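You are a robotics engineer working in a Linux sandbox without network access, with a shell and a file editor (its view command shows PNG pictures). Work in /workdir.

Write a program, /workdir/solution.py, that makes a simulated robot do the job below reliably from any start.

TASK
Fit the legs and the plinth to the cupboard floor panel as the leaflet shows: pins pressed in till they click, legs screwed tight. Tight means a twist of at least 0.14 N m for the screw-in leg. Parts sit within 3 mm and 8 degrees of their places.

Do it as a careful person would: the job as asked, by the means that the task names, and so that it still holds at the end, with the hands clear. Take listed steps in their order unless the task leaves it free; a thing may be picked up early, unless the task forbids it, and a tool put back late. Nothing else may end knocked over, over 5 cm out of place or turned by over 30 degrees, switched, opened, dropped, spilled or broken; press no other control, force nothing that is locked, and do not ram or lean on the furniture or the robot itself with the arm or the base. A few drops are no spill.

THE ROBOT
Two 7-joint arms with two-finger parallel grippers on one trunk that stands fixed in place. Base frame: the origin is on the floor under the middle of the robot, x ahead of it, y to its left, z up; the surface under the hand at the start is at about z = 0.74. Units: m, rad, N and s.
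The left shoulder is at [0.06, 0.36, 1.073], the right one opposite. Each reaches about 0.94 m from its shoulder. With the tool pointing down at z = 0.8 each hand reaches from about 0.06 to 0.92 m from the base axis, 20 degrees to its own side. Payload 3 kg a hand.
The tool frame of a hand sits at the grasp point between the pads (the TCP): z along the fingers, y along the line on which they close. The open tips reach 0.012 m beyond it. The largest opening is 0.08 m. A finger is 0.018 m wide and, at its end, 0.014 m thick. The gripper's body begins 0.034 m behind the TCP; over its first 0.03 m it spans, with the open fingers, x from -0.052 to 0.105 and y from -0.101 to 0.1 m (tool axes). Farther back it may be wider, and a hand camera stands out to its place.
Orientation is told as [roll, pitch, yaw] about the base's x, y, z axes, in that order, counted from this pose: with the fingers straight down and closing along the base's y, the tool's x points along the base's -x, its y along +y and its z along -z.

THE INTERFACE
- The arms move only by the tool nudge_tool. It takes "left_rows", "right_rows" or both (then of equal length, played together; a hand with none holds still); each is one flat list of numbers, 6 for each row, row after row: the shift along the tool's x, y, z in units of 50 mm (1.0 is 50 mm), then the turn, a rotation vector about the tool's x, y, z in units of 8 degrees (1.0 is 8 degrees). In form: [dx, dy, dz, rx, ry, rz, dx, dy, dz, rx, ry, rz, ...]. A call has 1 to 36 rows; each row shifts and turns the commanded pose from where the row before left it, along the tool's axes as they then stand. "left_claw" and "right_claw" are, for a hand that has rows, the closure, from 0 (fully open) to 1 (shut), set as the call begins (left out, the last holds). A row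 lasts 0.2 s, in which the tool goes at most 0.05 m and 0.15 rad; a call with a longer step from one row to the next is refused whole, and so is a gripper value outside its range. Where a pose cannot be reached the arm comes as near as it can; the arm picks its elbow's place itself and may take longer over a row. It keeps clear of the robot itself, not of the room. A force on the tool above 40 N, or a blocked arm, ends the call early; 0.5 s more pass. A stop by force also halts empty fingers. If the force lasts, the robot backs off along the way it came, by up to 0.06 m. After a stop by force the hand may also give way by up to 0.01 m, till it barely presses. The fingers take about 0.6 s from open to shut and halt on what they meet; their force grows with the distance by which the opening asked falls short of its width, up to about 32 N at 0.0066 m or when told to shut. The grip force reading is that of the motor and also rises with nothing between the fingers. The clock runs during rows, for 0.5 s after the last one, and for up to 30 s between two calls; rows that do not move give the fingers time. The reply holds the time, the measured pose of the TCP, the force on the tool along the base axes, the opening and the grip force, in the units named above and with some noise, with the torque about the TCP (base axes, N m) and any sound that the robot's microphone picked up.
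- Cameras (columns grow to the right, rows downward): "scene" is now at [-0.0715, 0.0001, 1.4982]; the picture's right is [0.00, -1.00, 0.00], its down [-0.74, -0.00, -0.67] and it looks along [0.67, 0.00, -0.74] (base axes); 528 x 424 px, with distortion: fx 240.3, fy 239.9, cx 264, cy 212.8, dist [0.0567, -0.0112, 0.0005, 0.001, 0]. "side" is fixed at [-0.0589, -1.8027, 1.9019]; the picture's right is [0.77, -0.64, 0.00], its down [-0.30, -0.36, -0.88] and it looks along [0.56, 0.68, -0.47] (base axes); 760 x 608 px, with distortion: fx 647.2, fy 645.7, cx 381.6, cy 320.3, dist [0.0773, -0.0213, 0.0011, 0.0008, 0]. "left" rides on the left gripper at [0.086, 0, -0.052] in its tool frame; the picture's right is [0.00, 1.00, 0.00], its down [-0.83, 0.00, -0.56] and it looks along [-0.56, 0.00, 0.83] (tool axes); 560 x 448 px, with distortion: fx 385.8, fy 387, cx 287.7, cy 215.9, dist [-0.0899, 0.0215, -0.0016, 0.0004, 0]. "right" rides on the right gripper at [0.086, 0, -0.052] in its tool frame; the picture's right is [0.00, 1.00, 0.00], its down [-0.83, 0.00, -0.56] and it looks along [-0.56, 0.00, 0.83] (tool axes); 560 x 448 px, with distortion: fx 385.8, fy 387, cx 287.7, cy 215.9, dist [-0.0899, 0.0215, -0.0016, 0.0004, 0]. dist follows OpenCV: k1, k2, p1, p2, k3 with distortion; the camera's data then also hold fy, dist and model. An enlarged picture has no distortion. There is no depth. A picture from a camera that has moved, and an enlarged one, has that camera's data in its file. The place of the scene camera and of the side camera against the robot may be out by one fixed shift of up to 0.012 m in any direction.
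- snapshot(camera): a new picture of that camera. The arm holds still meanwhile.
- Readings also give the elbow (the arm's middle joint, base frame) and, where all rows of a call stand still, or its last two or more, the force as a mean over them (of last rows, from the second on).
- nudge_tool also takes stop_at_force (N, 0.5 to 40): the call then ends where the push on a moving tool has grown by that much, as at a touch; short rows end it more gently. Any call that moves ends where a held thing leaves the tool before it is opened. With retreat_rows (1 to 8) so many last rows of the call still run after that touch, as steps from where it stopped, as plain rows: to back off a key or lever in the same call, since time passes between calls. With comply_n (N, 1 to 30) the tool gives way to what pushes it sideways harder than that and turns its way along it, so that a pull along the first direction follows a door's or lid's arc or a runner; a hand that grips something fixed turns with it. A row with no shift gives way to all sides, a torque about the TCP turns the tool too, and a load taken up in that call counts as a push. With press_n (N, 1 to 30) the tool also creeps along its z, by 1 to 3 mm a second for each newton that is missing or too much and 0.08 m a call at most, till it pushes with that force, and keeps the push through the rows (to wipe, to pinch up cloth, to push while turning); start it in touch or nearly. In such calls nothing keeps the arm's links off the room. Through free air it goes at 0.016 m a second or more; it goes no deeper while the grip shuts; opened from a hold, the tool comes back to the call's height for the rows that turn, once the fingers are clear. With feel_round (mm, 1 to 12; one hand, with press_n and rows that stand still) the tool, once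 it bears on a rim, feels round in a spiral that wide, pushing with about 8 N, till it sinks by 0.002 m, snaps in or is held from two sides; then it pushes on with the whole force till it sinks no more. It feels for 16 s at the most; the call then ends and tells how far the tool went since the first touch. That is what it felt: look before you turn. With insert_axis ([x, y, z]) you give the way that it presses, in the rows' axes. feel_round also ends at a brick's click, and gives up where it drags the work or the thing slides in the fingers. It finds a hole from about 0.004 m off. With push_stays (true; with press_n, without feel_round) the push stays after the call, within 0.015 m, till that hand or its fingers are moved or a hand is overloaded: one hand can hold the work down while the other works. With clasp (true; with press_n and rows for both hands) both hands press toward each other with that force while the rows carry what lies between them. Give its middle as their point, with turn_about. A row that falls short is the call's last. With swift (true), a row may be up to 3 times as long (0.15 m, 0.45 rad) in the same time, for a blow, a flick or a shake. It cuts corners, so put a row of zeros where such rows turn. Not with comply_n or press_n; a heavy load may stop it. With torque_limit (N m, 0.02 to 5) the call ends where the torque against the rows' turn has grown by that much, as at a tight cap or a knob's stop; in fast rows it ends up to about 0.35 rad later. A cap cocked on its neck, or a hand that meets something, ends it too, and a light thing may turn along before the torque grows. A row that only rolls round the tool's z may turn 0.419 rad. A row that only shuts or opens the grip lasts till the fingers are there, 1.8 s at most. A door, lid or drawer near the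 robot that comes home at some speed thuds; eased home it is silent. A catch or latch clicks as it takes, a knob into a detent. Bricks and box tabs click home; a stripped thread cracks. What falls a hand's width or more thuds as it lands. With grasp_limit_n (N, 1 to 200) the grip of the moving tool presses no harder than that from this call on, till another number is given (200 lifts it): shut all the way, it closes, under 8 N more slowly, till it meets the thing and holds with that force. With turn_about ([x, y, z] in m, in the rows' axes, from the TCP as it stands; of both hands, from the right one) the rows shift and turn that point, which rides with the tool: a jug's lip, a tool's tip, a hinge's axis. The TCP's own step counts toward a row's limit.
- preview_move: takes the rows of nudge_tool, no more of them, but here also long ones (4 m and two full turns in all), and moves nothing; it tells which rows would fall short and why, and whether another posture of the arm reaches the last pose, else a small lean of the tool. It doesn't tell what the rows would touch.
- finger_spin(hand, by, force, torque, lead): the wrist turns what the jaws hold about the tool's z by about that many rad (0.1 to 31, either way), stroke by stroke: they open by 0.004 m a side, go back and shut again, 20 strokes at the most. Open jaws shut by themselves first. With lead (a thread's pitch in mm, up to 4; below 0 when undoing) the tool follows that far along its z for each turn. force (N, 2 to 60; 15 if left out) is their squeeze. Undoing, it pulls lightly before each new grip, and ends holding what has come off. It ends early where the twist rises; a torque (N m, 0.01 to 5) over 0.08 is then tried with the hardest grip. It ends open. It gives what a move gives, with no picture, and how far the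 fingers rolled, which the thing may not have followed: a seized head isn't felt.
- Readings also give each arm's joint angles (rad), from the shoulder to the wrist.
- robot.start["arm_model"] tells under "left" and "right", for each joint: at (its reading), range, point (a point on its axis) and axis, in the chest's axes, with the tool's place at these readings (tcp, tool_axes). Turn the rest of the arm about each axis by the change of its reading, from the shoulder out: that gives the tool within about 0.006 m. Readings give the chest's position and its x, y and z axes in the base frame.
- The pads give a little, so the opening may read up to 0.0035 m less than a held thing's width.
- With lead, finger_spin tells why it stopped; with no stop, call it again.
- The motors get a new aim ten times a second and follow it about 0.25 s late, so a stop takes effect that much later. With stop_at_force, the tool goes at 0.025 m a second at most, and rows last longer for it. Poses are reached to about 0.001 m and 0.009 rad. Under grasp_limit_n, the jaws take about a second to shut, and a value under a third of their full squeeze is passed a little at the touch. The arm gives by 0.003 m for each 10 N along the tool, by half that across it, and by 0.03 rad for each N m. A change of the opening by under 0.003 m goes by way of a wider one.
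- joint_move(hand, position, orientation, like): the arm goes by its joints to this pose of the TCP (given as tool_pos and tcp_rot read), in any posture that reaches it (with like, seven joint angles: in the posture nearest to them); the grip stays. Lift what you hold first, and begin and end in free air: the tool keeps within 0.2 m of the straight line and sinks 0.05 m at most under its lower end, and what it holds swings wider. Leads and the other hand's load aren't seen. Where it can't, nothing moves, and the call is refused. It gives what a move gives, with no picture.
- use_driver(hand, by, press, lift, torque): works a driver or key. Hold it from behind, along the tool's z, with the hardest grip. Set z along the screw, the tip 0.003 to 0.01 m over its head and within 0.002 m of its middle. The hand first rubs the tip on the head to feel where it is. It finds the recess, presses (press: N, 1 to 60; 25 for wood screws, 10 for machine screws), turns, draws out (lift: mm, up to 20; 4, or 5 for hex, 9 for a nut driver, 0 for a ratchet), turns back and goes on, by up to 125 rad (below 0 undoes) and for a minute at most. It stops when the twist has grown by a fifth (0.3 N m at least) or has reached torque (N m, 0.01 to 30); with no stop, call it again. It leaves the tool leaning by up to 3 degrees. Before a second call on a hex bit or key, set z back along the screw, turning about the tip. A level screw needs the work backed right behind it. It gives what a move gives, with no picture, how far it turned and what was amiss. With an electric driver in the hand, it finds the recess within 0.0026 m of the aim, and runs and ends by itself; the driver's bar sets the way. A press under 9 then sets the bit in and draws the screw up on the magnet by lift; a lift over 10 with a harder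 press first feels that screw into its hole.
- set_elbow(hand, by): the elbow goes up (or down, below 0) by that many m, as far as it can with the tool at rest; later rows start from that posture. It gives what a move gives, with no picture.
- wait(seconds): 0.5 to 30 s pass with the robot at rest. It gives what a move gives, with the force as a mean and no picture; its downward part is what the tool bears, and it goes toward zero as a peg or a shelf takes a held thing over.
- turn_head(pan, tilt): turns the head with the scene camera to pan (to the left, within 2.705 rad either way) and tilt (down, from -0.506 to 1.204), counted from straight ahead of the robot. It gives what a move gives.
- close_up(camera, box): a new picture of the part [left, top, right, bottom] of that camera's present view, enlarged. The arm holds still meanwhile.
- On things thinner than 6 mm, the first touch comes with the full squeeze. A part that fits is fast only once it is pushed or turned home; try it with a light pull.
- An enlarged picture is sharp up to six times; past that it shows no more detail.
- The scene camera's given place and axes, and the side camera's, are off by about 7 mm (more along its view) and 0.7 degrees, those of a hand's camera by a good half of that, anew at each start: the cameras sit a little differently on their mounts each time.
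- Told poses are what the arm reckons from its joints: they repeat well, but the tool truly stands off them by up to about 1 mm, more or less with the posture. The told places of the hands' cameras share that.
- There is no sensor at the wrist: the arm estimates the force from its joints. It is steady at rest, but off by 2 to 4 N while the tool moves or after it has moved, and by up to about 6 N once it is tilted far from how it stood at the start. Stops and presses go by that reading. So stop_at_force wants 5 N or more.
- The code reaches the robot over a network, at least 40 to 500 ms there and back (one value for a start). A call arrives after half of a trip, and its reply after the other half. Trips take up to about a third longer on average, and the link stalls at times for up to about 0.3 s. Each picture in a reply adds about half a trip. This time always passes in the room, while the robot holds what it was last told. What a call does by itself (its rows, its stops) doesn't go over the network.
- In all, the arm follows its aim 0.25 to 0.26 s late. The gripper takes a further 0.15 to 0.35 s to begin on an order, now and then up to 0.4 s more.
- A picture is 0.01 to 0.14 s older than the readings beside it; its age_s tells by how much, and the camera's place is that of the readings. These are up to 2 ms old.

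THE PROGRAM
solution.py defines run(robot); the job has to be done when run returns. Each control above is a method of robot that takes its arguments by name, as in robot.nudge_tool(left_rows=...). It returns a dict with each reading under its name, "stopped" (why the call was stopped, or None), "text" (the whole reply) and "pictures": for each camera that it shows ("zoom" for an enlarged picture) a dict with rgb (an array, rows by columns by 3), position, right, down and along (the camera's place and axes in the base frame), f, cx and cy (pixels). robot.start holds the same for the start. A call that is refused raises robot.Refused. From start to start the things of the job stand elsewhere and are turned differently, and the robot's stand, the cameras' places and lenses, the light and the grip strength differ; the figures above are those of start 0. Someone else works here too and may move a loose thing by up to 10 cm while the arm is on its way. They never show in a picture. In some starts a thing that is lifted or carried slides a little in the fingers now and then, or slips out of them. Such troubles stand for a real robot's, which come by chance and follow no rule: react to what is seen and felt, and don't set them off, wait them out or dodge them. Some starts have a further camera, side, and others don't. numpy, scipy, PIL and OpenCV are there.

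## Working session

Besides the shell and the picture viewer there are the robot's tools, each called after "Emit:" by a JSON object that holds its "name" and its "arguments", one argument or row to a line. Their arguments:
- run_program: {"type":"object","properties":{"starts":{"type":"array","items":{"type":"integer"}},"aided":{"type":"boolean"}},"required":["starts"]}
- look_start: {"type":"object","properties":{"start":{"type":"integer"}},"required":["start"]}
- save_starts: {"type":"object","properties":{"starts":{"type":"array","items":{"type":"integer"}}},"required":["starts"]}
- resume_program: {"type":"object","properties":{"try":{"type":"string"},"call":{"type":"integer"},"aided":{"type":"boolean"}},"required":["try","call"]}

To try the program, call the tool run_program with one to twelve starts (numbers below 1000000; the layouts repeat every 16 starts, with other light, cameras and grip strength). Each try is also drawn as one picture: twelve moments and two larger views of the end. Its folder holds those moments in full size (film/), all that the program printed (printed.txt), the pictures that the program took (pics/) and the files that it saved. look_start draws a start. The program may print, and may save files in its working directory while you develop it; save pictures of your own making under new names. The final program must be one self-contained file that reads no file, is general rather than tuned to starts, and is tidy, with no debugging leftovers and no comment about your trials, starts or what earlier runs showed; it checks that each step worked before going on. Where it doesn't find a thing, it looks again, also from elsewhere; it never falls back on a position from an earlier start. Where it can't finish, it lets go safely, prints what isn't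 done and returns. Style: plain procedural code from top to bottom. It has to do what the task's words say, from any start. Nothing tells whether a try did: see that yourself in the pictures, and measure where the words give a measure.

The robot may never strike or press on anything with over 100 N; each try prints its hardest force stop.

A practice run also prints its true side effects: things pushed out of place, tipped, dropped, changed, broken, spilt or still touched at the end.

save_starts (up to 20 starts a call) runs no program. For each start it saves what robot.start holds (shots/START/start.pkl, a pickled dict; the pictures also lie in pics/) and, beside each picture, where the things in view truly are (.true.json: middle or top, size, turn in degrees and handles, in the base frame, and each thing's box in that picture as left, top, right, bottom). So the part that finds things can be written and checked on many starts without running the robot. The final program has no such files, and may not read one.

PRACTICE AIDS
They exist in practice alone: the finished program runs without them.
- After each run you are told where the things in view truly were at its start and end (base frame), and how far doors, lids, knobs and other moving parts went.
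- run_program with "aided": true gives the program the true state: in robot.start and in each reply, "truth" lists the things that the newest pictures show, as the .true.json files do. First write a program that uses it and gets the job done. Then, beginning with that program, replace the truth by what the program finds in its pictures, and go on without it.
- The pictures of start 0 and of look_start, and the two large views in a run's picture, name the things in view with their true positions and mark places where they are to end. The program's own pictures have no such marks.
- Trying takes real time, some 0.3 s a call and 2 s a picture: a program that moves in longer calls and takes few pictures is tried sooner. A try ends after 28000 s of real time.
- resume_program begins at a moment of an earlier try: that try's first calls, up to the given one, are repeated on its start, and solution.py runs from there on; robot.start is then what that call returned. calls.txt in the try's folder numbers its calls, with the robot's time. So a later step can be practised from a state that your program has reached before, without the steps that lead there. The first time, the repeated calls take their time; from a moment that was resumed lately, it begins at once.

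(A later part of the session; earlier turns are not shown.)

```bash
cd /workdir; cat src/a_head.py src/h_room.py src/i_move.py src/j_survey.py
```

```text
"""Fit sockets, pins, ring clips, legs and the plinth to the cupboard floor panel, in the leaflet's order."""
from types import SimpleNamespace as Record

import cv2
import numpy as np
from scipy import ndimage
from scipy.spatial import ConvexHull
from scipy.spatial.transform import Rotation

MM = 0.001
DEG = np.pi / 180
HANDS = ("left", "right")
UP = np.array([0.0, 0.0, 1.0])


# ---------------------------------------------------------------- poses (4 x 4 matrices)

def pose(place=(0, 0, 0), axes=None):
    T = np.eye(4)
    T[:3, 3] = place
    if axes is not None:
        T[:3, :3] = axes
    return T


def turn(axis, angle):
    """A pose that turns about the x (0), y (1) or z (2) axis."""
    T = np.eye(4)
    i, j = (axis + 1) % 3, (axis + 2) % 3
    T[i, i] = T[j, j] = np.cos(angle)
    T[j, i] = np.sin(angle)
    T[i, j] = -T[j, i]
    return T


def step_pose(d):
    """The pose of a small step: three shifts and a rotation vector."""
    return pose(d[:3], cv2.Rodrigues(np.array(d[3:6], float))[0])


def pose_step(T):
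    return np.r_[T[:3, 3], Rotation.from_matrix(T[:3, :3]).as_rotvec()]


def inverse(T):
    return pose(-T[:3, 3] @ T[:3, :3], T[:3, :3].T)


def carry(T, points):
    return np.asarray(points) @ T[:3, :3].T + T[:3, 3]


def shifted(T, by):
    return pose(T[:3, 3] + by, T[:3, :3])


def unit(v):
    return v / np.maximum(np.linalg.norm(v, axis=-1, keepdims=True), 1e-12)


def angle_between(a, b):
    return float(np.arccos(np.clip(unit(a) @ unit(b), -1, 1)))


def wrapped(angle):
    return (angle + np.pi) % (2 * np.pi) - np.pi


def heading(T):
    return float(np.arctan2(T[1, 0], T[0, 0]))


def swung(T, axis, to):
    """The pose turned by the shortest way so that a direction (in its own axes) points as asked."""
    now = T[:3, :3] @ axis
    return pose(T[:3, 3], step_pose(np.r_[0, 0, 0, unit(np.cross(now, to)) * angle_between(now, to)])[:3, :3] @ T[:3, :3])


def upright(T):
    return swung(T, UP, UP)


# ---------------------------------------------------------------- height maps of the bench

CELL = 1.5 * MM
MAP_CORNER = np.array([-330, -570]) * MM
MAP_POINTS = MAP_CORNER + CELL * np.stack(np.meshgrid(np.arange(580), np.arange(760), indexing="ij"), -1)


def cells(points):
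    i = np.clip((points[..., :2] - MAP_CORNER) / CELL + 0.5, 0, np.array(MAP_POINTS.shape[:2]) - 1).astype(np.int32)
    return i[..., 0] * MAP_POINTS.shape[1] + i[..., 1]


def widened(heights, by):
    side = 2 * int(round(by / CELL)) + 1
    return cv2.dilate(heights, cv2.getStructuringElement(cv2.MORPH_ELLIPSE if side > 3 else cv2.MORPH_RECT, (side,) * 2))


def footprint(s):
    return solid_gap(s, np.dstack([MAP_POINTS, np.full(MAP_POINTS.shape[:2], (s.lo[2] + s.hi[2]) / 2)])) < 0


JIG_HEIGHTS = np.max([np.where(footprint(s), s.hi[2], TABLE) for s in JIG.solids], axis=0).astype(np.float32)
HOLLOW = np.any([footprint(s) for s in PANEL.cuts + RACK_HOLES], axis=0)


def fixed_heights(far_edge):
    """The table, the jig, the clutter and the leaflets' stands: one leans back from the work area, two lean toward it."""
    x, y = MAP_POINTS[..., 0], MAP_POINTS[..., 1]
    beyond = np.max([x - far_edge, -0.5 - y, np.minimum(y - 0.41, x - 0.04), np.minimum(x - 0.235, -0.15 - y)], axis=0)
    slopes = TABLE + np.clip(beyond / np.tan(25 * DEG), 0, 0.29)
    blocks = [np.where(footprint(s), s.hi[2], TABLE) for s in OVERHANGS + [CLUTTER]]
    return np.max([JIG_HEIGHTS, slopes] + blocks, axis=0).astype(np.float32)


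def bedrock(things):
    """The heights under which no part can lie: the jig with its holes, and the plinth."""
    solid = Record(ground=np.where(HOLLOW, np.float32(TABLE), JIG_HEIGHTS))
    return -widened(-heights_with(solid, [t for t in things if t.kind is PLINTH]), 3 * CELL)


def table_edge(views):
    """For each column of the map, where the bare table ends at the foot of the leaflet."""
    plane = np.dstack([MAP_POINTS, np.full(MAP_POINTS.shape[:2], TABLE)])
    green = sum(in_frame(v, uv) * sample(colour_mask(v.tones / v.arm.white, "green"), uv)
                for v, uv in ((v, project(v, plane)) for v in views))
    bare = ndimage.binary_opening(green > 0, iterations=3)
    return np.maximum(ndimage.median_filter((bare * MAP_POINTS[..., 0]).max(axis=0), 61), 0.255)


def heights_with(world, things):
    """The height map with these things on it."""
    heights = world.ground.copy()
    for t in things:
        points = carry(t.pose, t.kind.skin)
        np.maximum.at(heights.reshape(-1), cells(points), points[:, 2])
    return -widened(-widened(heights, 2 * CELL), 2 * CELL)


def sunk(heights, poses, cloud):
    """For each pose of a point cloud: how deep it reaches into the map (below 0: it is clear by that much)."""
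    points = (cloud @ poses[:, :3, :3].transpose(0, 2, 1) + poses[:, None, :3, 3]).astype(np.float32)
    return (heights.take(cells(points)) - points[..., 2]).max(axis=1)


# ---------------------------------------------------------------- moving about and looking (bench frame)

class Setback(Exception):
    """A step didn't work out; the things concerned have to be looked at again."""


def tool_of(arm):
    return inverse(arm.bench) @ arm.tool


def aim_of(arm):
    return inverse(arm.bench) @ arm.aim


def slipped(arm):
    return arm.held and arm.opening < arm.width - 4 * MM


def drive(arm, path, opening, **options):
    reply = follow(arm, path, None if opening is None else 1 - opening / 0.08, **options)
    if slipped(arm):
        raise Setback("a %s has slipped out of the %s hand" % (arm.held.kind.name, arm.hand))
    return reply


def move(arm, stops, step=0.045, opening=None, **options):
    return drive(arm, reach_path(arm, [arm.bench @ T for T in stops], step), opening, **options)


def stay(arm, rows=1, opening=None, **options):
    return drive(arm, [arm.aim] * rows, opening, **options)


def correct_aim(arm):
    """At rest and without a load, the tool shows how far the reckoned aim has drifted."""
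    distance, angle = pose_gap(arm.aim, arm.tool)
    share = 1 if distance > 1.5 * MM or angle > 0.015 else 0.4
    arm.aim = arm.aim @ step_pose(share * pose_step(inverse(arm.aim) @ arm.tool))


def glide(arm, stops, step=0.045, opening=None, **options):
    """A move through free air that ends at rest."""
    reply = move(arm, list(stops) + [stops[-1]], step, opening, **options)
    correct_aim(arm)
    if reply["stopped"]:
        raise Setback("the %s hand was stopped on its way: %s" % (arm.hand, reply["stopped"]))


def settle(arm, target):
    """Go the last short way to a pose, and make up for what is left over."""
    for _ in range(4):
        glide(arm, [target], 0.02)
        distance, angle = pose_gap(tool_of(arm), target)
        if distance < 0.6 * MM and angle < 0.009:
            break


def forearms(arm, joints):
    """For many sets of joint angles: points on the underside of the forearm."""
    _, places, axes = forward(arm, joints)
    inward = -np.sign(arm.points[0, 1] * arm.axes[5, 1]) * axes[:, 5]
    centres = places[:, None, 4] + FOREARM @ np.stack([unit(places[:, 3] - places[:, 4]), inward], axis=1)
    return (carry(inverse(arm.bench), centres)[:, :, None] + BALL).reshape(len(joints), -1, 3).astype(np.float32)


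def postures(arm, tools):
    """For many tool poses: how easy they are for the arm, and where its forearm is."""
    joints, ease = solve_joints(arm, arm.bench @ tools)
    return ease, forearms(arm, joints)


def ease_of(arm, tools, heights):
    """How easy these poses are for the arm; below 0 they are too hard, or the forearm would touch something."""
    ease, forearm = postures(arm, tools)
    return np.where((heights.take(cells(forearm)) > forearm[..., 2]).any(axis=1), -1, ease)


def obstacles(world, arm, margin):
    """The heights that this hand has to clear: the parts, and the other hand if it holds one."""
    hands = [Record(kind=Record(skin=hand_cloud(a.opening)), pose=tool_of(a)) for a in world.arms if a is not arm and a.held]
    heights = heights_with(world, [t for t in world.things if t is not arm.held] + world.ghosts + hands)
    return np.maximum(widened(np.where(world.ground > 20 * MM, np.float32(0), heights), margin), world.ground - margin)


def way_across(arm, target, heights, cloud):
    """The lowest clear way to a place over the target: straight, or else turning the hand over the panel."""
    here, ways = aim_of(arm), []
    for level in min(here[2, 3], target[2, 3]) + np.arange(0, 0.32, 0.025):
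        ends = [shifted(T, UP * max(level - T[2, 3], 0)) for T in (here, target)]
        inward = [pose(np.r_[np.clip(T[:2, 3], [-0.3, -0.3], [0.09, 0.24]), T[2, 3]], T[:3, :3]) for T in ends]
        for between in ([], inward, [swung(T, UP, -UP) for T in inward]):
            stops = [ends[0], *between, ends[1]]
            path = reach_path(Record(**{**vars(arm), "aim": arm.bench @ ends[0]}), arm.bench @ np.array(stops), 0.02)
            path = inverse(arm.bench) @ np.array(path)
            fault = max(sunk(heights, path, cloud).max() + 12 * MM, 0)
            ease = [-1] if fault else ease_of(arm, path, heights)
            if min(ease) > np.clip(min(ease[0], ease[-1]), -0.1, 0.1) - 0.08:
                return stops
            ways.append((fault - 10 * MM * min(ease), stops))
    return min(ways, key=lambda way: way[0])[1]


def wound_up(arm):
    """Whether the arm has drifted out of its usual posture, with the elbow swung out or a joint flipped over."""
    usual = solve_joints(arm, arm.tool[None])[0][0]
    elbows = forward(arm, np.array([usual, arm.joints]))[1][:, 3]
    return np.linalg.norm(elbows[0] - elbows[1]) > (0.2 if arm.held else 0.1) or abs(usual - arm.joints)[[0, 4]].max() > 1.5


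def unwind(arm):
    """Bring the arm back into its usual posture, high over the bench."""
    glide(arm, [shifted(aim_of(arm), (0.34 - aim_of(arm)[2, 3]) * UP)])
    place = [0.58, 0.25 if arm.hand == "left" else -0.25, 1.12]
    usual = solve_joints(arm, (pose(place) @ DOWNWARD)[None])[0][0]
    try:
        take_readings(arm, arm.robot.joint_move(hand=arm.hand, position=place, orientation=[0, 0, 0], like=usual.tolist()))
    except arm.robot.Refused:
        take_readings(arm, arm.robot.set_elbow(hand=arm.hand, by=0.3))
    arm.aim = arm.tool


def travel(world, arm, target, opening=None):
    """Take the hand, with what it holds, up, across and down to a pose; the other hand makes room if it is empty."""
    for other in world.arms:
        if other is not arm and not other.resting and not other.held:
            rest(world, other)
    arm.resting = False
    cross(world, arm, target, opening)


def cross(world, arm, target, opening=None):
    """Go to a pose by a way that clears the known things, and a leg wherever it may have been put."""
    heights = np.maximum(obstacles(world, arm, 12 * MM), np.float32(65 * MM))
    cloud = hand_cloud(max(arm.opening, opening or 0))
    if arm.held:
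        cloud = np.vstack([cloud, carry(arm.grip, arm.held.kind.skin[::5])])
    correct_aim(arm)
    for attempt in range(3):
        if attempt == 2 or wound_up(arm):
            unwind(arm)
        glide(arm, way_across(arm, target, heights, cloud) + [target], opening=opening)
        distance, angle = pose_gap(tool_of(arm), target)
        if distance < 4 * MM and angle < 0.04:
            return
    raise Setback("the %s hand doesn't reach its aim" % arm.hand)


def rest(world, arm):
    """Put the hand away, high at its own side."""
    cross(world, arm, inverse(arm.bench) @ pose([0.35, 0.42 if arm.hand == "left" else -0.42, 1.05]) @ DOWNWARD)
    arm.resting = True


def picture(arm, place=None, size=None):
    """A picture from the hand's camera without distortion: the whole view, or a part of that size round a place."""
    rows, columns = arm.picture["rgb"].shape[:2]
    box = np.array([0, 0, columns, rows], float)
    if place is not None:
        q = carry(inverse(tool_of(arm) @ arm.lens @ arm.mount), place)
        half = box[2:] / 2 * np.clip(arm.picture["f"] * size / max(q[2], 0.03) / rows, 1 / 6, 1)
        middle = arm.picture["f"] * q[:2] / max(q[2], 0.03) + [arm.picture["cx"], arm.picture["cy"]]
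        middle = np.clip(middle, half, box[2:] - half)
        box = np.r_[middle - half, middle + half]
    zoom = arm.robot.close_up(camera=arm.hand, box=[float(b) for b in box])["pictures"]["zoom"]
    note_tool(arm, told_camera(zoom) @ inverse(arm.lens))
    return make_view(arm, zoom)


def look(world, arms, place, distance, yaw, lean):
    """A whole view of a place, from as near to that side (yaw) and that lean from the vertical as an arm can."""
    ways = [(abs(dy) + 2 * abs(dl), turn(2, yaw + dy) @ turn(1, 34 * DEG - lean - dl) @ DOWNWARD)
            for dy in np.arange(-12, 12) * 15 * DEG for dl in np.arange(-1, 4) * 9 * DEG]
    choices = []
    for arm in arms:
        tools = np.array([shifted(T, place - (T @ arm.lens)[:3, 3] - distance * (T @ arm.lens)[:3, 2]) for _, T in ways])
        heights = widened(obstacles(world, arm, 12 * MM), 10 * MM)
        sight = carry(arm.lens, np.linspace(0, 0.55 * distance, 12)[:, None] * UP)
        good = (ease_of(arm, tools, heights) > 0.12) & (sunk(heights, tools, np.vstack([hand_cloud(0.08), sight])) < -20 * MM)
        choices += [(ways[i][0] + 0.5 * arm.resting, arm, tools[i]) for i in np.flatnonzero(good)]
    if not choices:
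        return []
    _, arm, tool = min(choices, key=lambda c: c[0])
    travel(world, arm, tool, opening=0.08)
    return [picture(arm)]


# ---------------------------------------------------------------- keeping track of the parts

def find_bench(world):
    """Look for the panel on the table in front of the robot; it gives the bench frame."""
    for x, y in ((0.6, 0.05), (0.6, 0.25), (0.6, -0.15), (0.45, 0.05), (0.72, 0.05)):
        for arm in world.arms:
            arm.bench = pose([x, y, 0.74 - TABLE])
        for view in look(world, world.arms[:1], np.zeros(3), 0.42, -100 * DEG, 0):
            T, fit = locate_panel(view, 0.0)
            if fit > 0.6:
                for arm in world.arms:
                    arm.bench = arm.bench @ T
                return
    raise Setback("the panel isn't to be seen")


def survey(world, twist=0):
    """Views of the whole bench; each hand takes the panel and its own side, from all round."""
    views = []
    for arm, side in zip(world.arms, (1, -1)):
        stations = [(0, 40 * side, 420, -100 * side, 0)] + [(-40 * side, 0, 310, yaw, 34) for yaw in (-160, -90, 0, 90)[::side]]
        stations += [(-130, 0, 330, 0, 0) if side > 0 else (210, 0, 330, -160, 0)]
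        stations += [(x, 260 * side, 330, yaw, 22) for x, way in ((150, 1), (-100, -1)) for yaw in (-150, -30, 90)[::way]]
        for x, y, distance, yaw, lean in stations:
            views += look(world, [arm], np.array([x, y, 0]) * MM, distance * MM, yaw * DEG + twist, lean * DEG)
    return views


def missing(world, kind):
    return kind.count - sum(t.kind is kind for t in world.things)


def take_stock(world, views, area=WORK_AREA):
    """Add the missing parts that these views show. Tells whether all are known now."""
    for kinds in ([PLINTH], [LEG, SOCKET], [CLIP], [PIN]):
        found = find_parts(world, kinds, views, area) if views and any(missing(world, k) for k in kinds) else []
        for kind in kinds:
            world.things += [t for t in found if t.kind is kind][:missing(world, kind)]
    world.ghosts = [g for g in world.ghosts if missing(world, g.kind) and not any(
        t.kind is g.kind and np.linalg.norm(centre_of(t) - centre_of(g)) < t.kind.radius for t in world.things)]
    return not any(missing(world, kind) for kind in KINDS)


def forget(world, thing, dropped=False):
    """Strike a part off the list, and note where to look for it; till it is found, the hands keep off its old place."""
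    world.things = [t for t in world.things if t is not thing]
    world.ghosts += [] if dropped else [thing]
    world.trails.append(thing)


def believed(world, thing):
    """Whether the part has been missed at its place before and was found there all the same: it just shows badly."""
    return any(np.linalg.norm(centre_of(thing) - place) < 4 * MM for place in world.missed)


def review(world, views):
    """Forget the loose parts that near views should show, but don't."""
    for thing in [t for t in world.things if not t.fitted and all(t is not arm.held for arm in world.arms)]:
        place, others = centre_of(thing), [t for t in world.things if t is not thing]
        near = [v for v in views if np.linalg.norm(v.camera[:3, 3] - place) < 0.4]
        windows = windows_on(place, max(1.6 * thing.kind.radius, 40 * MM), thing.kind.colour, near, others)
        alike, shown = likeness(thing.kind, thing.pose, windows) if windows else (0, 0)
        if shown > 0.5 and alike < 0.3 and not believed(world, thing):
            world.missed.append(place)
            forget(world, thing)


def search(world):
    """Look from several sides for the parts that have been lost sight of."""
    while world.trails:
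        place, views = np.clip(centre_of(world.trails[0]), WORK_AREA.lo, WORK_AREA.hi) * [1, 1, 0], []
        reach = 0.12 + world.trails[0].kind.radius
        area = Record(lo=np.maximum(place - reach, WORK_AREA.lo), hi=np.minimum(place + reach, WORK_AREA.hi))
        for ways in (((-150, 22), (-30, 22), (90, 22)), ((30, 34), (-90, 5), (150, 34))):
            for yaw, lean in ways:
                views += look(world, world.arms, place, 0.15 + reach, yaw * DEG, lean * DEG)
            review(world, views)
            if take_stock(world, views, area):
                world.trails = []
                return
        world.trails = [t for t in world.trails[1:] if missing(world, t.kind)]


def refit(world, thing, T, views, frame, spreads, reaches=(4, 2.5, 1.5, 1, 0.7)):
    """The part's pose in fresh views, near where it is thought to be, and a grade for how well it shows there."""
    kind, viewers = thing.kind, [v.arm for v in views]
    others = [t for t in world.things if t is not thing]
    others += [Record(kind=hand_shape(a.opening), pose=tool_of(a)) for a in world.arms
               if not a.resting and any(a is not viewer for viewer in viewers)]
    screens = screens_near(others, carry(T, kind.middle), kind.radius) + [(JIG, np.eye(4))]
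    T, edges = fit_pose(kind, T, views, reaches, screens, firmness(T, frame, spreads))
    windows = windows_on(carry(T, kind.middle), max(1.6 * kind.radius, 30 * MM), kind.colour, views[-1:], others)
    alike, shown = likeness(kind, T, windows) if windows else (0, 0)
    weight = min(shown / 0.3, 1)
    return T, max((edges + weight * alike) / (1 + weight), 0 if kind is PIN else edges - 0.12)


def confirm(world, thing, T, views):
    """Note the part's exact pose from fresh views; if it isn't there, it has to be looked for."""
    spreads = (3, 3, 0.7, 0.5, 0.5, 5) if T[2, 2] > 0.999 else (3, 3, 1.5, 2, 2, 5)
    T, grade = refit(world, thing, T, views, pose(carry(T, thing.kind.middle)), spreads)
    if grade < (0.4 if believed(world, thing) else 0.5):
        world.missed.append(centre_of(thing))
        forget(world, thing)
        raise Setback("a %s isn't where it was" % thing.kind.name)
    thing.pose = T
    return T
```

```bash
cd /workdir; cat src/l_hand.py
```

```text
# ---------------------------------------------------------------- taking, passing and putting down

def other_arm(world, arm):
    return world.arms[arm is world.arms[0]]


def close_view(arm, kind, T):
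    return picture(arm, carry(T, kind.middle), 2 * kind.radius + 30 * MM)


def both_views(world, arm, kind, T):
    """A close view of the part, and what the other hand's camera shows if it has come to help."""
    helper = other_arm(world, arm)
    return [close_view(arm, kind, T)] + ([] if helper.resting else [picture(helper)])


def measure_grip(world, arm, pivot=1):
    """See how the part sits in the fingers; it may have slid along the pads or turned between them.

    One view tells little about depth, so it has to show a slide clearly. pivot: the turn (degrees) that is likely.
    """
    thing = arm.held
    views, tool = both_views(world, arm, thing.kind, thing.pose), tool_of(arm)
    best, grade = refit(world, thing, thing.pose, views, tool @ back(-8 * MM), (0.7, 0.7, 0.7, 0.3, pivot, 1),
                        (4, 2.5, 1.5, 1, 0.7)[pivot < 5:])
    slides = [(0, 0, 0), (0, 6, 0), (5, 0, 0), (-5, 0, 0), (0, 0, 15), (0, 0, -15)][:1 if grade > 0.7 else 6]
    fits = [refit(world, thing, tool @ pose([x * MM, 0, z * MM]) @ turn(1, tilt * DEG) @ arm.grip, views, tool,
                  (5, 0.7, 5, 0.5, 10, 5), (8, 6, 4, 2.5, 1.5, 1, 0.7)) for x, z, tilt in slides]
    best, grade = max([(best, grade + 0.07 * (len(views) == 1))] + fits, key=lambda fit: fit[1])
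    if grade > 0.45:
        thing.pose, arm.grip = best, inverse(tool) @ best
    return grade > 0.45


def check_grip(world, arm):
    if not measure_grip(world, arm):
        raise Setback("the %s isn't seen properly in the %s hand" % (arm.held.kind.name, arm.hand))


def close_in(world, arm, thing, T, n):
    """From the standoff, go in with grasp number n and shut the fingers on the part."""
    grasps = world.grasps[thing.kind.name]
    target = T @ grasps.approach[n]
    settle(arm, target @ back(STANDOFF))
    for short, step in ((8 * MM, 0.01), (0, 0.005)):
        move(arm, [target @ back(short)], step, stop_at_force=9)
        if pose_gap(tool_of(arm), target @ back(short))[0] > 2.5 * MM:
            break
    else:
        stay(arm, opening=0)
        if -3.5 * MM < arm.opening - grasps.width[n] < 2 * MM:
            offset = pose_step(inverse(tool_of(arm)) @ target) * [1, 0, 1, 0, 1, 1]
            arm.held, arm.width, arm.grip = thing, arm.opening, step_pose(offset) @ inverse(grasps.tool[n])
            return
        stay(arm, opening=grasps.opening[n])
    world.failed.append(target)
    move(arm, [target @ back(STANDOFF)], 0.015)
    raise Setback("the %s hand got no hold of a %s" % (arm.hand, thing.kind.name))


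def pick_up(world, route):
    arm, thing, n, T = route.arm, route.thing, route.grasp, route.start
    kind, grasps = thing.kind, world.grasps[thing.kind.name]
    standoff = grasps.approach[n] @ back(STANDOFF)
    travel(world, arm, shifted(T @ standoff, 0.07 * UP), grasps.opening[n])
    views = [picture(arm)]
    review(world, views)
    if world.trails:
        raise Setback("something has been moved")
    T = confirm(world, thing, T, views)
    glide(arm, [T @ standoff], 0.02, stop_at_force=12)
    thing.origin = T = confirm(world, thing, T, views + [close_view(arm, kind, T)])
    try:
        close_in(world, arm, thing, T, n)
    except Setback:
        forget(world, thing)
        raise
    here = aim_of(arm)
    out = UP if T[2, 2] > 0.995 or kind is PLINTH else -here[:3, 2]
    reply = move(arm, [shifted(here, 32 * MM * out)], 0.008, stop_at_force=16)
    if reply["stopped"]:
        world.failed.append(here)
        move(arm, [here], 0.008, stop_at_force=10)
        let_go(arm)
        forget(world, thing)
        raise Setback("a %s doesn't come free" % kind.name)
    glide(arm, [shifted(here, 32 * MM * out + 30 * MM * UP)], 0.02)
    check_grip(world, arm)


def let_go(arm, slack=SLACK):
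    """Open the fingers a little and draw them back."""
    arm.held = None
    stay(arm, 2, min(arm.width + slack + 1 * MM, 0.08))
    clear = aim_of(arm) @ back(STANDOFF)
    if move(arm, [clear, clear], 0.012)["stopped"]:
        glide(arm, [clear], 0.012)
    correct_aim(arm)


def hand_over(world, route):
    """Pass the part to the other hand, which takes it in a better way."""
    giver, taker, thing = route.arm, other_arm(world, route.arm), route.thing
    grasps, m = world.grasps[thing.kind.name], route.second
    travel(world, giver, route.meeting @ inverse(giver.grip))
    check_grip(world, giver)
    T, views = thing.pose, []
    travel(world, taker, T @ grasps.tool[m] @ back(0.1), grasps.width[m] + 2 * SLACK)
    for distance in (0.08, STANDOFF):
        glide(taker, [T @ grasps.tool[m] @ back(distance)], 0.02)
        views.append(close_view(taker, thing.kind, T))
        T, grade = refit(world, thing, T, views, T, (2, 2, 2, 1.5, 1.5, 1.5))
    stay(giver)
    if grade < 0.45:
        raise Setback("the %s hand doesn't see the %s that it is to take" % (taker.hand, thing.kind.name))
    close_in(world, taker, thing, T, m)
    let_go(giver, 2 * SLACK)
    glide(giver, [aim_of(giver) @ back(0.055)], 0.03)
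    rest(world, giver)
    check_grip(world, taker)
    return taker


def unload(arm, idle, way=UP):
    """Ease off till the hand barely presses; idle is the force that is read in free air."""
    for _ in range(3):
        if arm.force[2] - idle[2] > 4:
            move(arm, [shifted(aim_of(arm), (arm.force[2] - idle[2] - 2) / 1.9 * MM * way)])
    correct_aim(arm)


def set_down(world, arm, spot):
    thing = arm.held
    travel(world, arm, shifted(spot, 16 * MM * UP) @ inverse(arm.grip))
    deeper = 3.3 * MM if measure_grip(world, arm) else 10 * MM
    settle(arm, shifted(spot, 8 * MM * UP) @ inverse(arm.grip))
    idle = arm.force
    move(arm, [shifted(spot, -deeper * UP) @ inverse(arm.grip)], 0.003, stop_at_force=5)
    unload(arm, idle)
    thing.moves += 1
    let_go(arm)
    confirm(world, thing, spot, [close_view(arm, thing.kind, spot)])


def lay_aside(world, arm):
    """Put the held part down on a free spot: standing if the grip allows it, else as it lay."""
    room = make_room(world, arm.held)
    for attitude in (np.eye(4), pose(axes=arm.held.origin[:3, :3])):
        spots = parkings(world, room, arm.held, attitude, ())
        spot = best_parking(world, room, spots, HANDS.index(arm.hand), inverse(arm.grip), arm.width)[1]
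        if spot is not None:
            return set_down(world, arm, spot)
    set_down(world, arm, arm.held.origin)


# ---------------------------------------------------------------- fitting the parts

TIGHT = 0.25


def seated(kind, T, goal):
    distance, angle = mismatch(kind, T, goal)
    return distance < 2.3 * MM and abs(T[2, 3] - goal[2, 3]) < 2 * MM and angle < 6 * DEG


def socket_under(world, place, views, pinned):
    """The socket at a place, with its pose brought up to date; till it is pinned it may have been turned."""
    socket = min((t for t in world.things if t.kind is SOCKET and t.fitted), key=lambda t: pose_gap(t.pose, place)[0])
    starts = [socket.goal] if pinned else [socket.pose @ turn(2, twist * DEG) for twist in (0, 9, -9, 18, -18, 27, -27)]
    fits = [refit(world, socket, T, views, T, (1, 1, 0.2, 0.3, 0.3, 0.1 if pinned else 2)) for T in starts]
    T, grade = max([(fits[0][0], fits[0][1] + 0.04)] + fits[1:], key=lambda fit: fit[1])
    socket.pose = T if grade > 0.5 else starts[0]
    if not pinned and not seated(SOCKET, socket.pose, socket.goal):
        socket.fitted = False
        raise Setback("a socket has turned out of its place")
    return socket


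def line_up(world, arm, target):
    """Hold the part over its place and look at both. Gives the target as its mouth lies, and as its seat lies."""
    kind, helper = arm.held.kind, other_arm(world, arm)
    above = shifted(target, (kind.entry + min(0.8 * kind.radius, 40 * MM)) * UP)
    travel(world, arm, above @ inverse(arm.grip))
    if kind is PLINTH:
        side = 1 if helper.hand == "left" else -1
        try:
            look(world, [helper], carry(above, [0, 0.13 * side, 0.02]), 0.28, -135 * DEG * side, 43 * DEG)
        except Setback:
            rest(world, helper)
    check_grip(world, arm)
    if kind in (SOCKET, PLINTH):
        return target, target
    socket = socket_under(world, target, [picture(arm, target[:3, 3], 0.12)], kind is not PIN)
    off = (socket.pose[:3, 3] - socket.goal[:3, 3]) * [1, 1, 0]
    mouth = shifted(socket.goal, off) @ turn(2, heading(socket.pose) - heading(socket.goal)) @ inverse(socket.goal) @ target
    return mouth, shifted(mouth, target[:3, 3] + off - mouth[:3, 3])


def rise(arm, target):
    """How high the held part is over its seat."""
    return arm.held.pose[2, 3] - target[2, 3]


def yielding(arm):
    """The way in which the arm gives under a push from below: up, and a little outward."""
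    return UP + 0.3 * unit((arm.tool[:3, 3] - arm.points[0]) * [1, 1, 0])


def press(arm, force, **options):
    """Push down with that force; gives the reply's text."""
    way = -UP if "feel_round" in options else -unit(yielding(arm))
    return stay(arm, 3, press_n=force, insert_axis=(way @ arm.tool[:3, :3]).tolist(), **options)["text"]


def insert(world, arm, target, aside):
    """Lower the part into its place, feeling for the hole if it bears on the rim. Gives "clicked", "in" or None.

    aside: how far to aim off along the camera's line of sight, in which the pictures are the least sure.
    """
    kind = arm.held.kind
    mouth, target = (shifted(T, aside * unit(tool_of(arm)[:3, 0] * [1, 1, 0])) for T in line_up(world, arm, target))
    settle(arm, shifted(mouth, (kind.entry + 5 * MM) * UP) @ inverse(arm.grip))
    idle, seat, entered = arm.force, shifted(target, kind.thread * UP), (kind.entry - 2 * MM) * UP
    stops = [shifted(mouth, entered), shifted(target, entered), shifted(seat, -3 * MM * UP)]
    heard = move(arm, [T @ inverse(arm.grip) for T in stops], 0.004, stop_at_force=7)["text"]
    ceiling = np.inf
    if 5.5 * MM < rise(arm, seat) < (kind.entry - kind.thread - 4 * MM):
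        heard += press(arm, 10)
    while 5.5 * MM < rise(arm, seat) < ceiling and "snap" not in heard:
        ceiling = rise(arm, seat) - 3 * MM
        heard += press(arm, 14, feel_round=2.5)
    if rise(arm, seat) < 5.5 * MM or "snap" in heard:
        heard += press(arm, kind.push)
    height = rise(arm, seat)
    unload(arm, idle, yielding(arm))
    if kind is PIN and "snap" not in heard and measure_grip(world, arm, pivot=10):
        height = rise(arm, seat)
    if "snap" in heard or height < (5.5 if kind is PIN else 2) * MM:
        return "clicked" if "snap" in heard else "in"
    move(arm, [shifted(aim_of(arm), (kind.entry + 8 * MM - rise(arm, target)) * UP)], 0.008, stop_at_force=20)


def press_home(arm, target):
    """Push on a pin with the shut fingertips; tells whether it clicked."""
    axes = aim_of(arm)[:3, :3]
    over = pose(carry(target, (PIN.hi[2] + 9 * MM) * UP), axes) @ back(12 * MM)
    glide(arm, [shifted(over, 25 * MM * UP), over], 0.012, opening=0)
    heard = move(arm, [shifted(over, -5 * MM * UP)], 0.003, stop_at_force=6)["text"] + press(arm, 30) + press(arm, 30)
    glide(arm, [over, over @ back(30 * MM)], 0.012)
    glide(arm, [aim_of(arm)] * 3, opening=0.03)
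    return "snap" in heard


def slide_home(world, arm, target):
    """Slide the plinth lengthwise into its place; the clips that hold it turn on their sockets."""
    for _ in range(3):
        T, grade = refit(world, arm.held, target, both_views(world, arm, PLINTH, target), target, (1.5, 4, 0.4, 0.2, 0.3, 1))
        off = target[1, 3] - T[1, 3]
        if grade < 0.5 or abs(off) < 0.7 * MM:
            return
        move(arm, [shifted(aim_of(arm), [0, off, 0])] * 2, 0.002, stop_at_force=10)


def screw_tight(world, arm, target):
    """Turn the leg till the twist has risen and the leg is seen to sit down on its socket."""
    leg, arm.held = arm.held, None
    for _ in range(4):
        grasp = pose(carry(leg.pose, [0, 0, 62 * MM]), swung(tool_of(arm), UP, -UP)[:3, :3])
        distance, angle = pose_gap(grasp, tool_of(arm))
        if angle > 1.5 * DEG or distance > 1.5 * MM:
            stay(arm, opening=0.07)
            settle(arm, grasp)
        reply = take_readings(arm, arm.robot.finger_spin(hand=arm.hand, by=31, force=20, torque=TIGHT, lead=4))
        arm.aim, views = arm.tool, [close_view(arm, LEG, leg.pose)]
        fits = [refit(world, leg, shifted(target, z * MM * UP), views, target, (0.7, 0.7, 3, 0.5, 0.5, 5)) for z in (0, 4, 8, 12)]
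        leg.pose, grade = max(fits, key=lambda fit: fit[1])
        if grade < 0.35:
            return False
        if "torque asked for" in reply["text"] and seated(LEG, leg.pose, target):
            return True
    return False


def check_seat(world, arm, thing, target):
    """See that a part sits in its place, from more sides if it doesn't show well."""
    views = both_views(world, arm, thing.kind, target)
    glide(arm, [shifted(aim_of(arm), 0.06 * UP)])
    views.append(picture(arm))
    for yaw in (-150, -30, 90, None):
        thing.pose, grade = refit(world, thing, target, views, target, (1.5, 1.5, 1, 0.5, 0.5, 3), (2.5, 1.5, 1, 0.7))
        if grade > 0.55 and seated(thing.kind, thing.pose, thing.goal):
            return
        if yaw is not None:
            views += look(world, [arm], centre_of(thing), 0.18 + thing.kind.radius, yaw * DEG, 30 * DEG)
    forget(world, thing)
    raise Setback("a %s doesn't sit right" % thing.kind.name)


def fit(world, arm, route):
    """Put the held part into its place and see that it sits there."""
    thing, target, outcome = route.thing, route.target, None
    for aside in (-0.4 * MM * (thing.kind is PIN), -1.5 * MM, 1.5 * MM):
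        outcome = outcome or insert(world, arm, target, aside)
    if not outcome:
        world.failed.append(target @ inverse(arm.grip))
        raise Setback("a %s doesn't go into its place" % thing.kind.name)
    if thing.kind is PLINTH:
        slide_home(world, arm, target)
    thing.goal = route.goal
    thing.fitted = screw_tight(world, arm, target) if thing.kind is LEG else outcome == "clicked"
    let_go(arm, 2 * SLACK if thing.kind is LEG else SLACK)
    if thing.kind is PIN and not thing.fitted:
        thing.fitted = press_home(arm, target)
    if thing.fitted:
        thing.pose = target
    elif thing.kind is LEG:
        confirm(world, thing, thing.pose, [close_view(arm, LEG, thing.pose)])
        print("Not done: a leg is in its socket but didn't come tight")
    else:
        check_seat(world, arm, thing, target)
    thing.fitted = True


# ---------------------------------------------------------------- the job

def open_goals(world, goals):
    return [goal for goal in goals if not any(t.fitted and t.goal is goal for t in world.things)]


def recover(world):
    """After a setback: empty the hands with care, and look for what has gone astray."""
    for arm in sorted(world.arms, key=lambda a: a.held is not None):
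        take_readings(arm, world.robot.wait(seconds=0.5))
        if slipped(arm):
            forget(world, arm.held, dropped=True)
            arm.held = None
        if arm.held:
            lay_aside(world, arm)
        elif not arm.resting:
            arm.aim = arm.tool
            glide(arm, [aim_of(arm) @ back(STANDOFF)], 0.02)
    search(world)


def advance(world, kind, goals):
    """One move toward the step of the leaflet that is due."""
    route = next_route(world, [t for t in world.things if t.kind is kind and not t.fitted], goals)
    if route is None:
        return False
    pick_up(world, route)
    arm = route.arm if route.meeting is None else hand_over(world, route)
    if route.goal is None:
        set_down(world, arm, route.target)
    else:
        fit(world, arm, route)
    return True


def set_up(world):
    """Find the panel, the true places of the cameras, and the parts."""
    find_bench(world)
    views = survey(world)
    for arm in world.arms:
        if calibrate(arm, [v for v in views if v.arm is arm]) < 0.45:
            raise Setback("the panel's edges aren't seen clearly")
    world.ground = fixed_heights(table_edge(views))
    take_stock(world, views)
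    world.ready = True


def assemble(world):
    """Work through the leaflet move by move, till all is done or nothing helps any more."""
    setbacks, surveys = 0, 0
    for _ in range(80):
        due = [(kind, open_goals(world, goals)) for kind, goals in GOALS if open_goals(world, goals)]
        if not due or setbacks > 5 or surveys > 2:
            return
        try:
            if setbacks:
                recover(world)
            if not world.ready:
                set_up(world)
            if not advance(world, *due[0]):
                surveys += 1
                views = survey(world, surveys * 40 * DEG)
                world.ghosts += [t for t in world.things if not t.fitted]
                world.things = [t for t in world.things if t.fitted]
                take_stock(world, views)
            setbacks = 0
        except (Setback, world.robot.Refused) as setback:
            print("Setback:", setback)
            setbacks += 1


def withdraw(world, arm):
    """Leave on the bench what the hand still holds, and put the hand away."""
    try:
        if arm.held:
            lay_aside(world, arm)
    except (Setback, world.robot.Refused):
        if arm.held:
            move(arm, [shifted(aim_of(arm), -0.35 * UP)], 0.01, stop_at_force=6)
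            let_go(arm)
    try:
        rest(world, arm)
    except (Setback, world.robot.Refused) as setback:
        print("Setback:", setback)


def run(robot):
    world = Record(robot=robot, arms=[make_arm(robot, hand) for hand in HANDS], ready=False, things=[], trails=[],
                   ghosts=[], missed=[], failed=[], ground=fixed_heights(0.255), grasps=grasp_tables())
    assemble(world)
    for arm in world.arms:
        withdraw(world, arm)
    for kind, goals in GOALS:
        if open_goals(world, goals):
            print("Not done: %d x %s" % (len(open_goals(world, goals)), kind.name))
```

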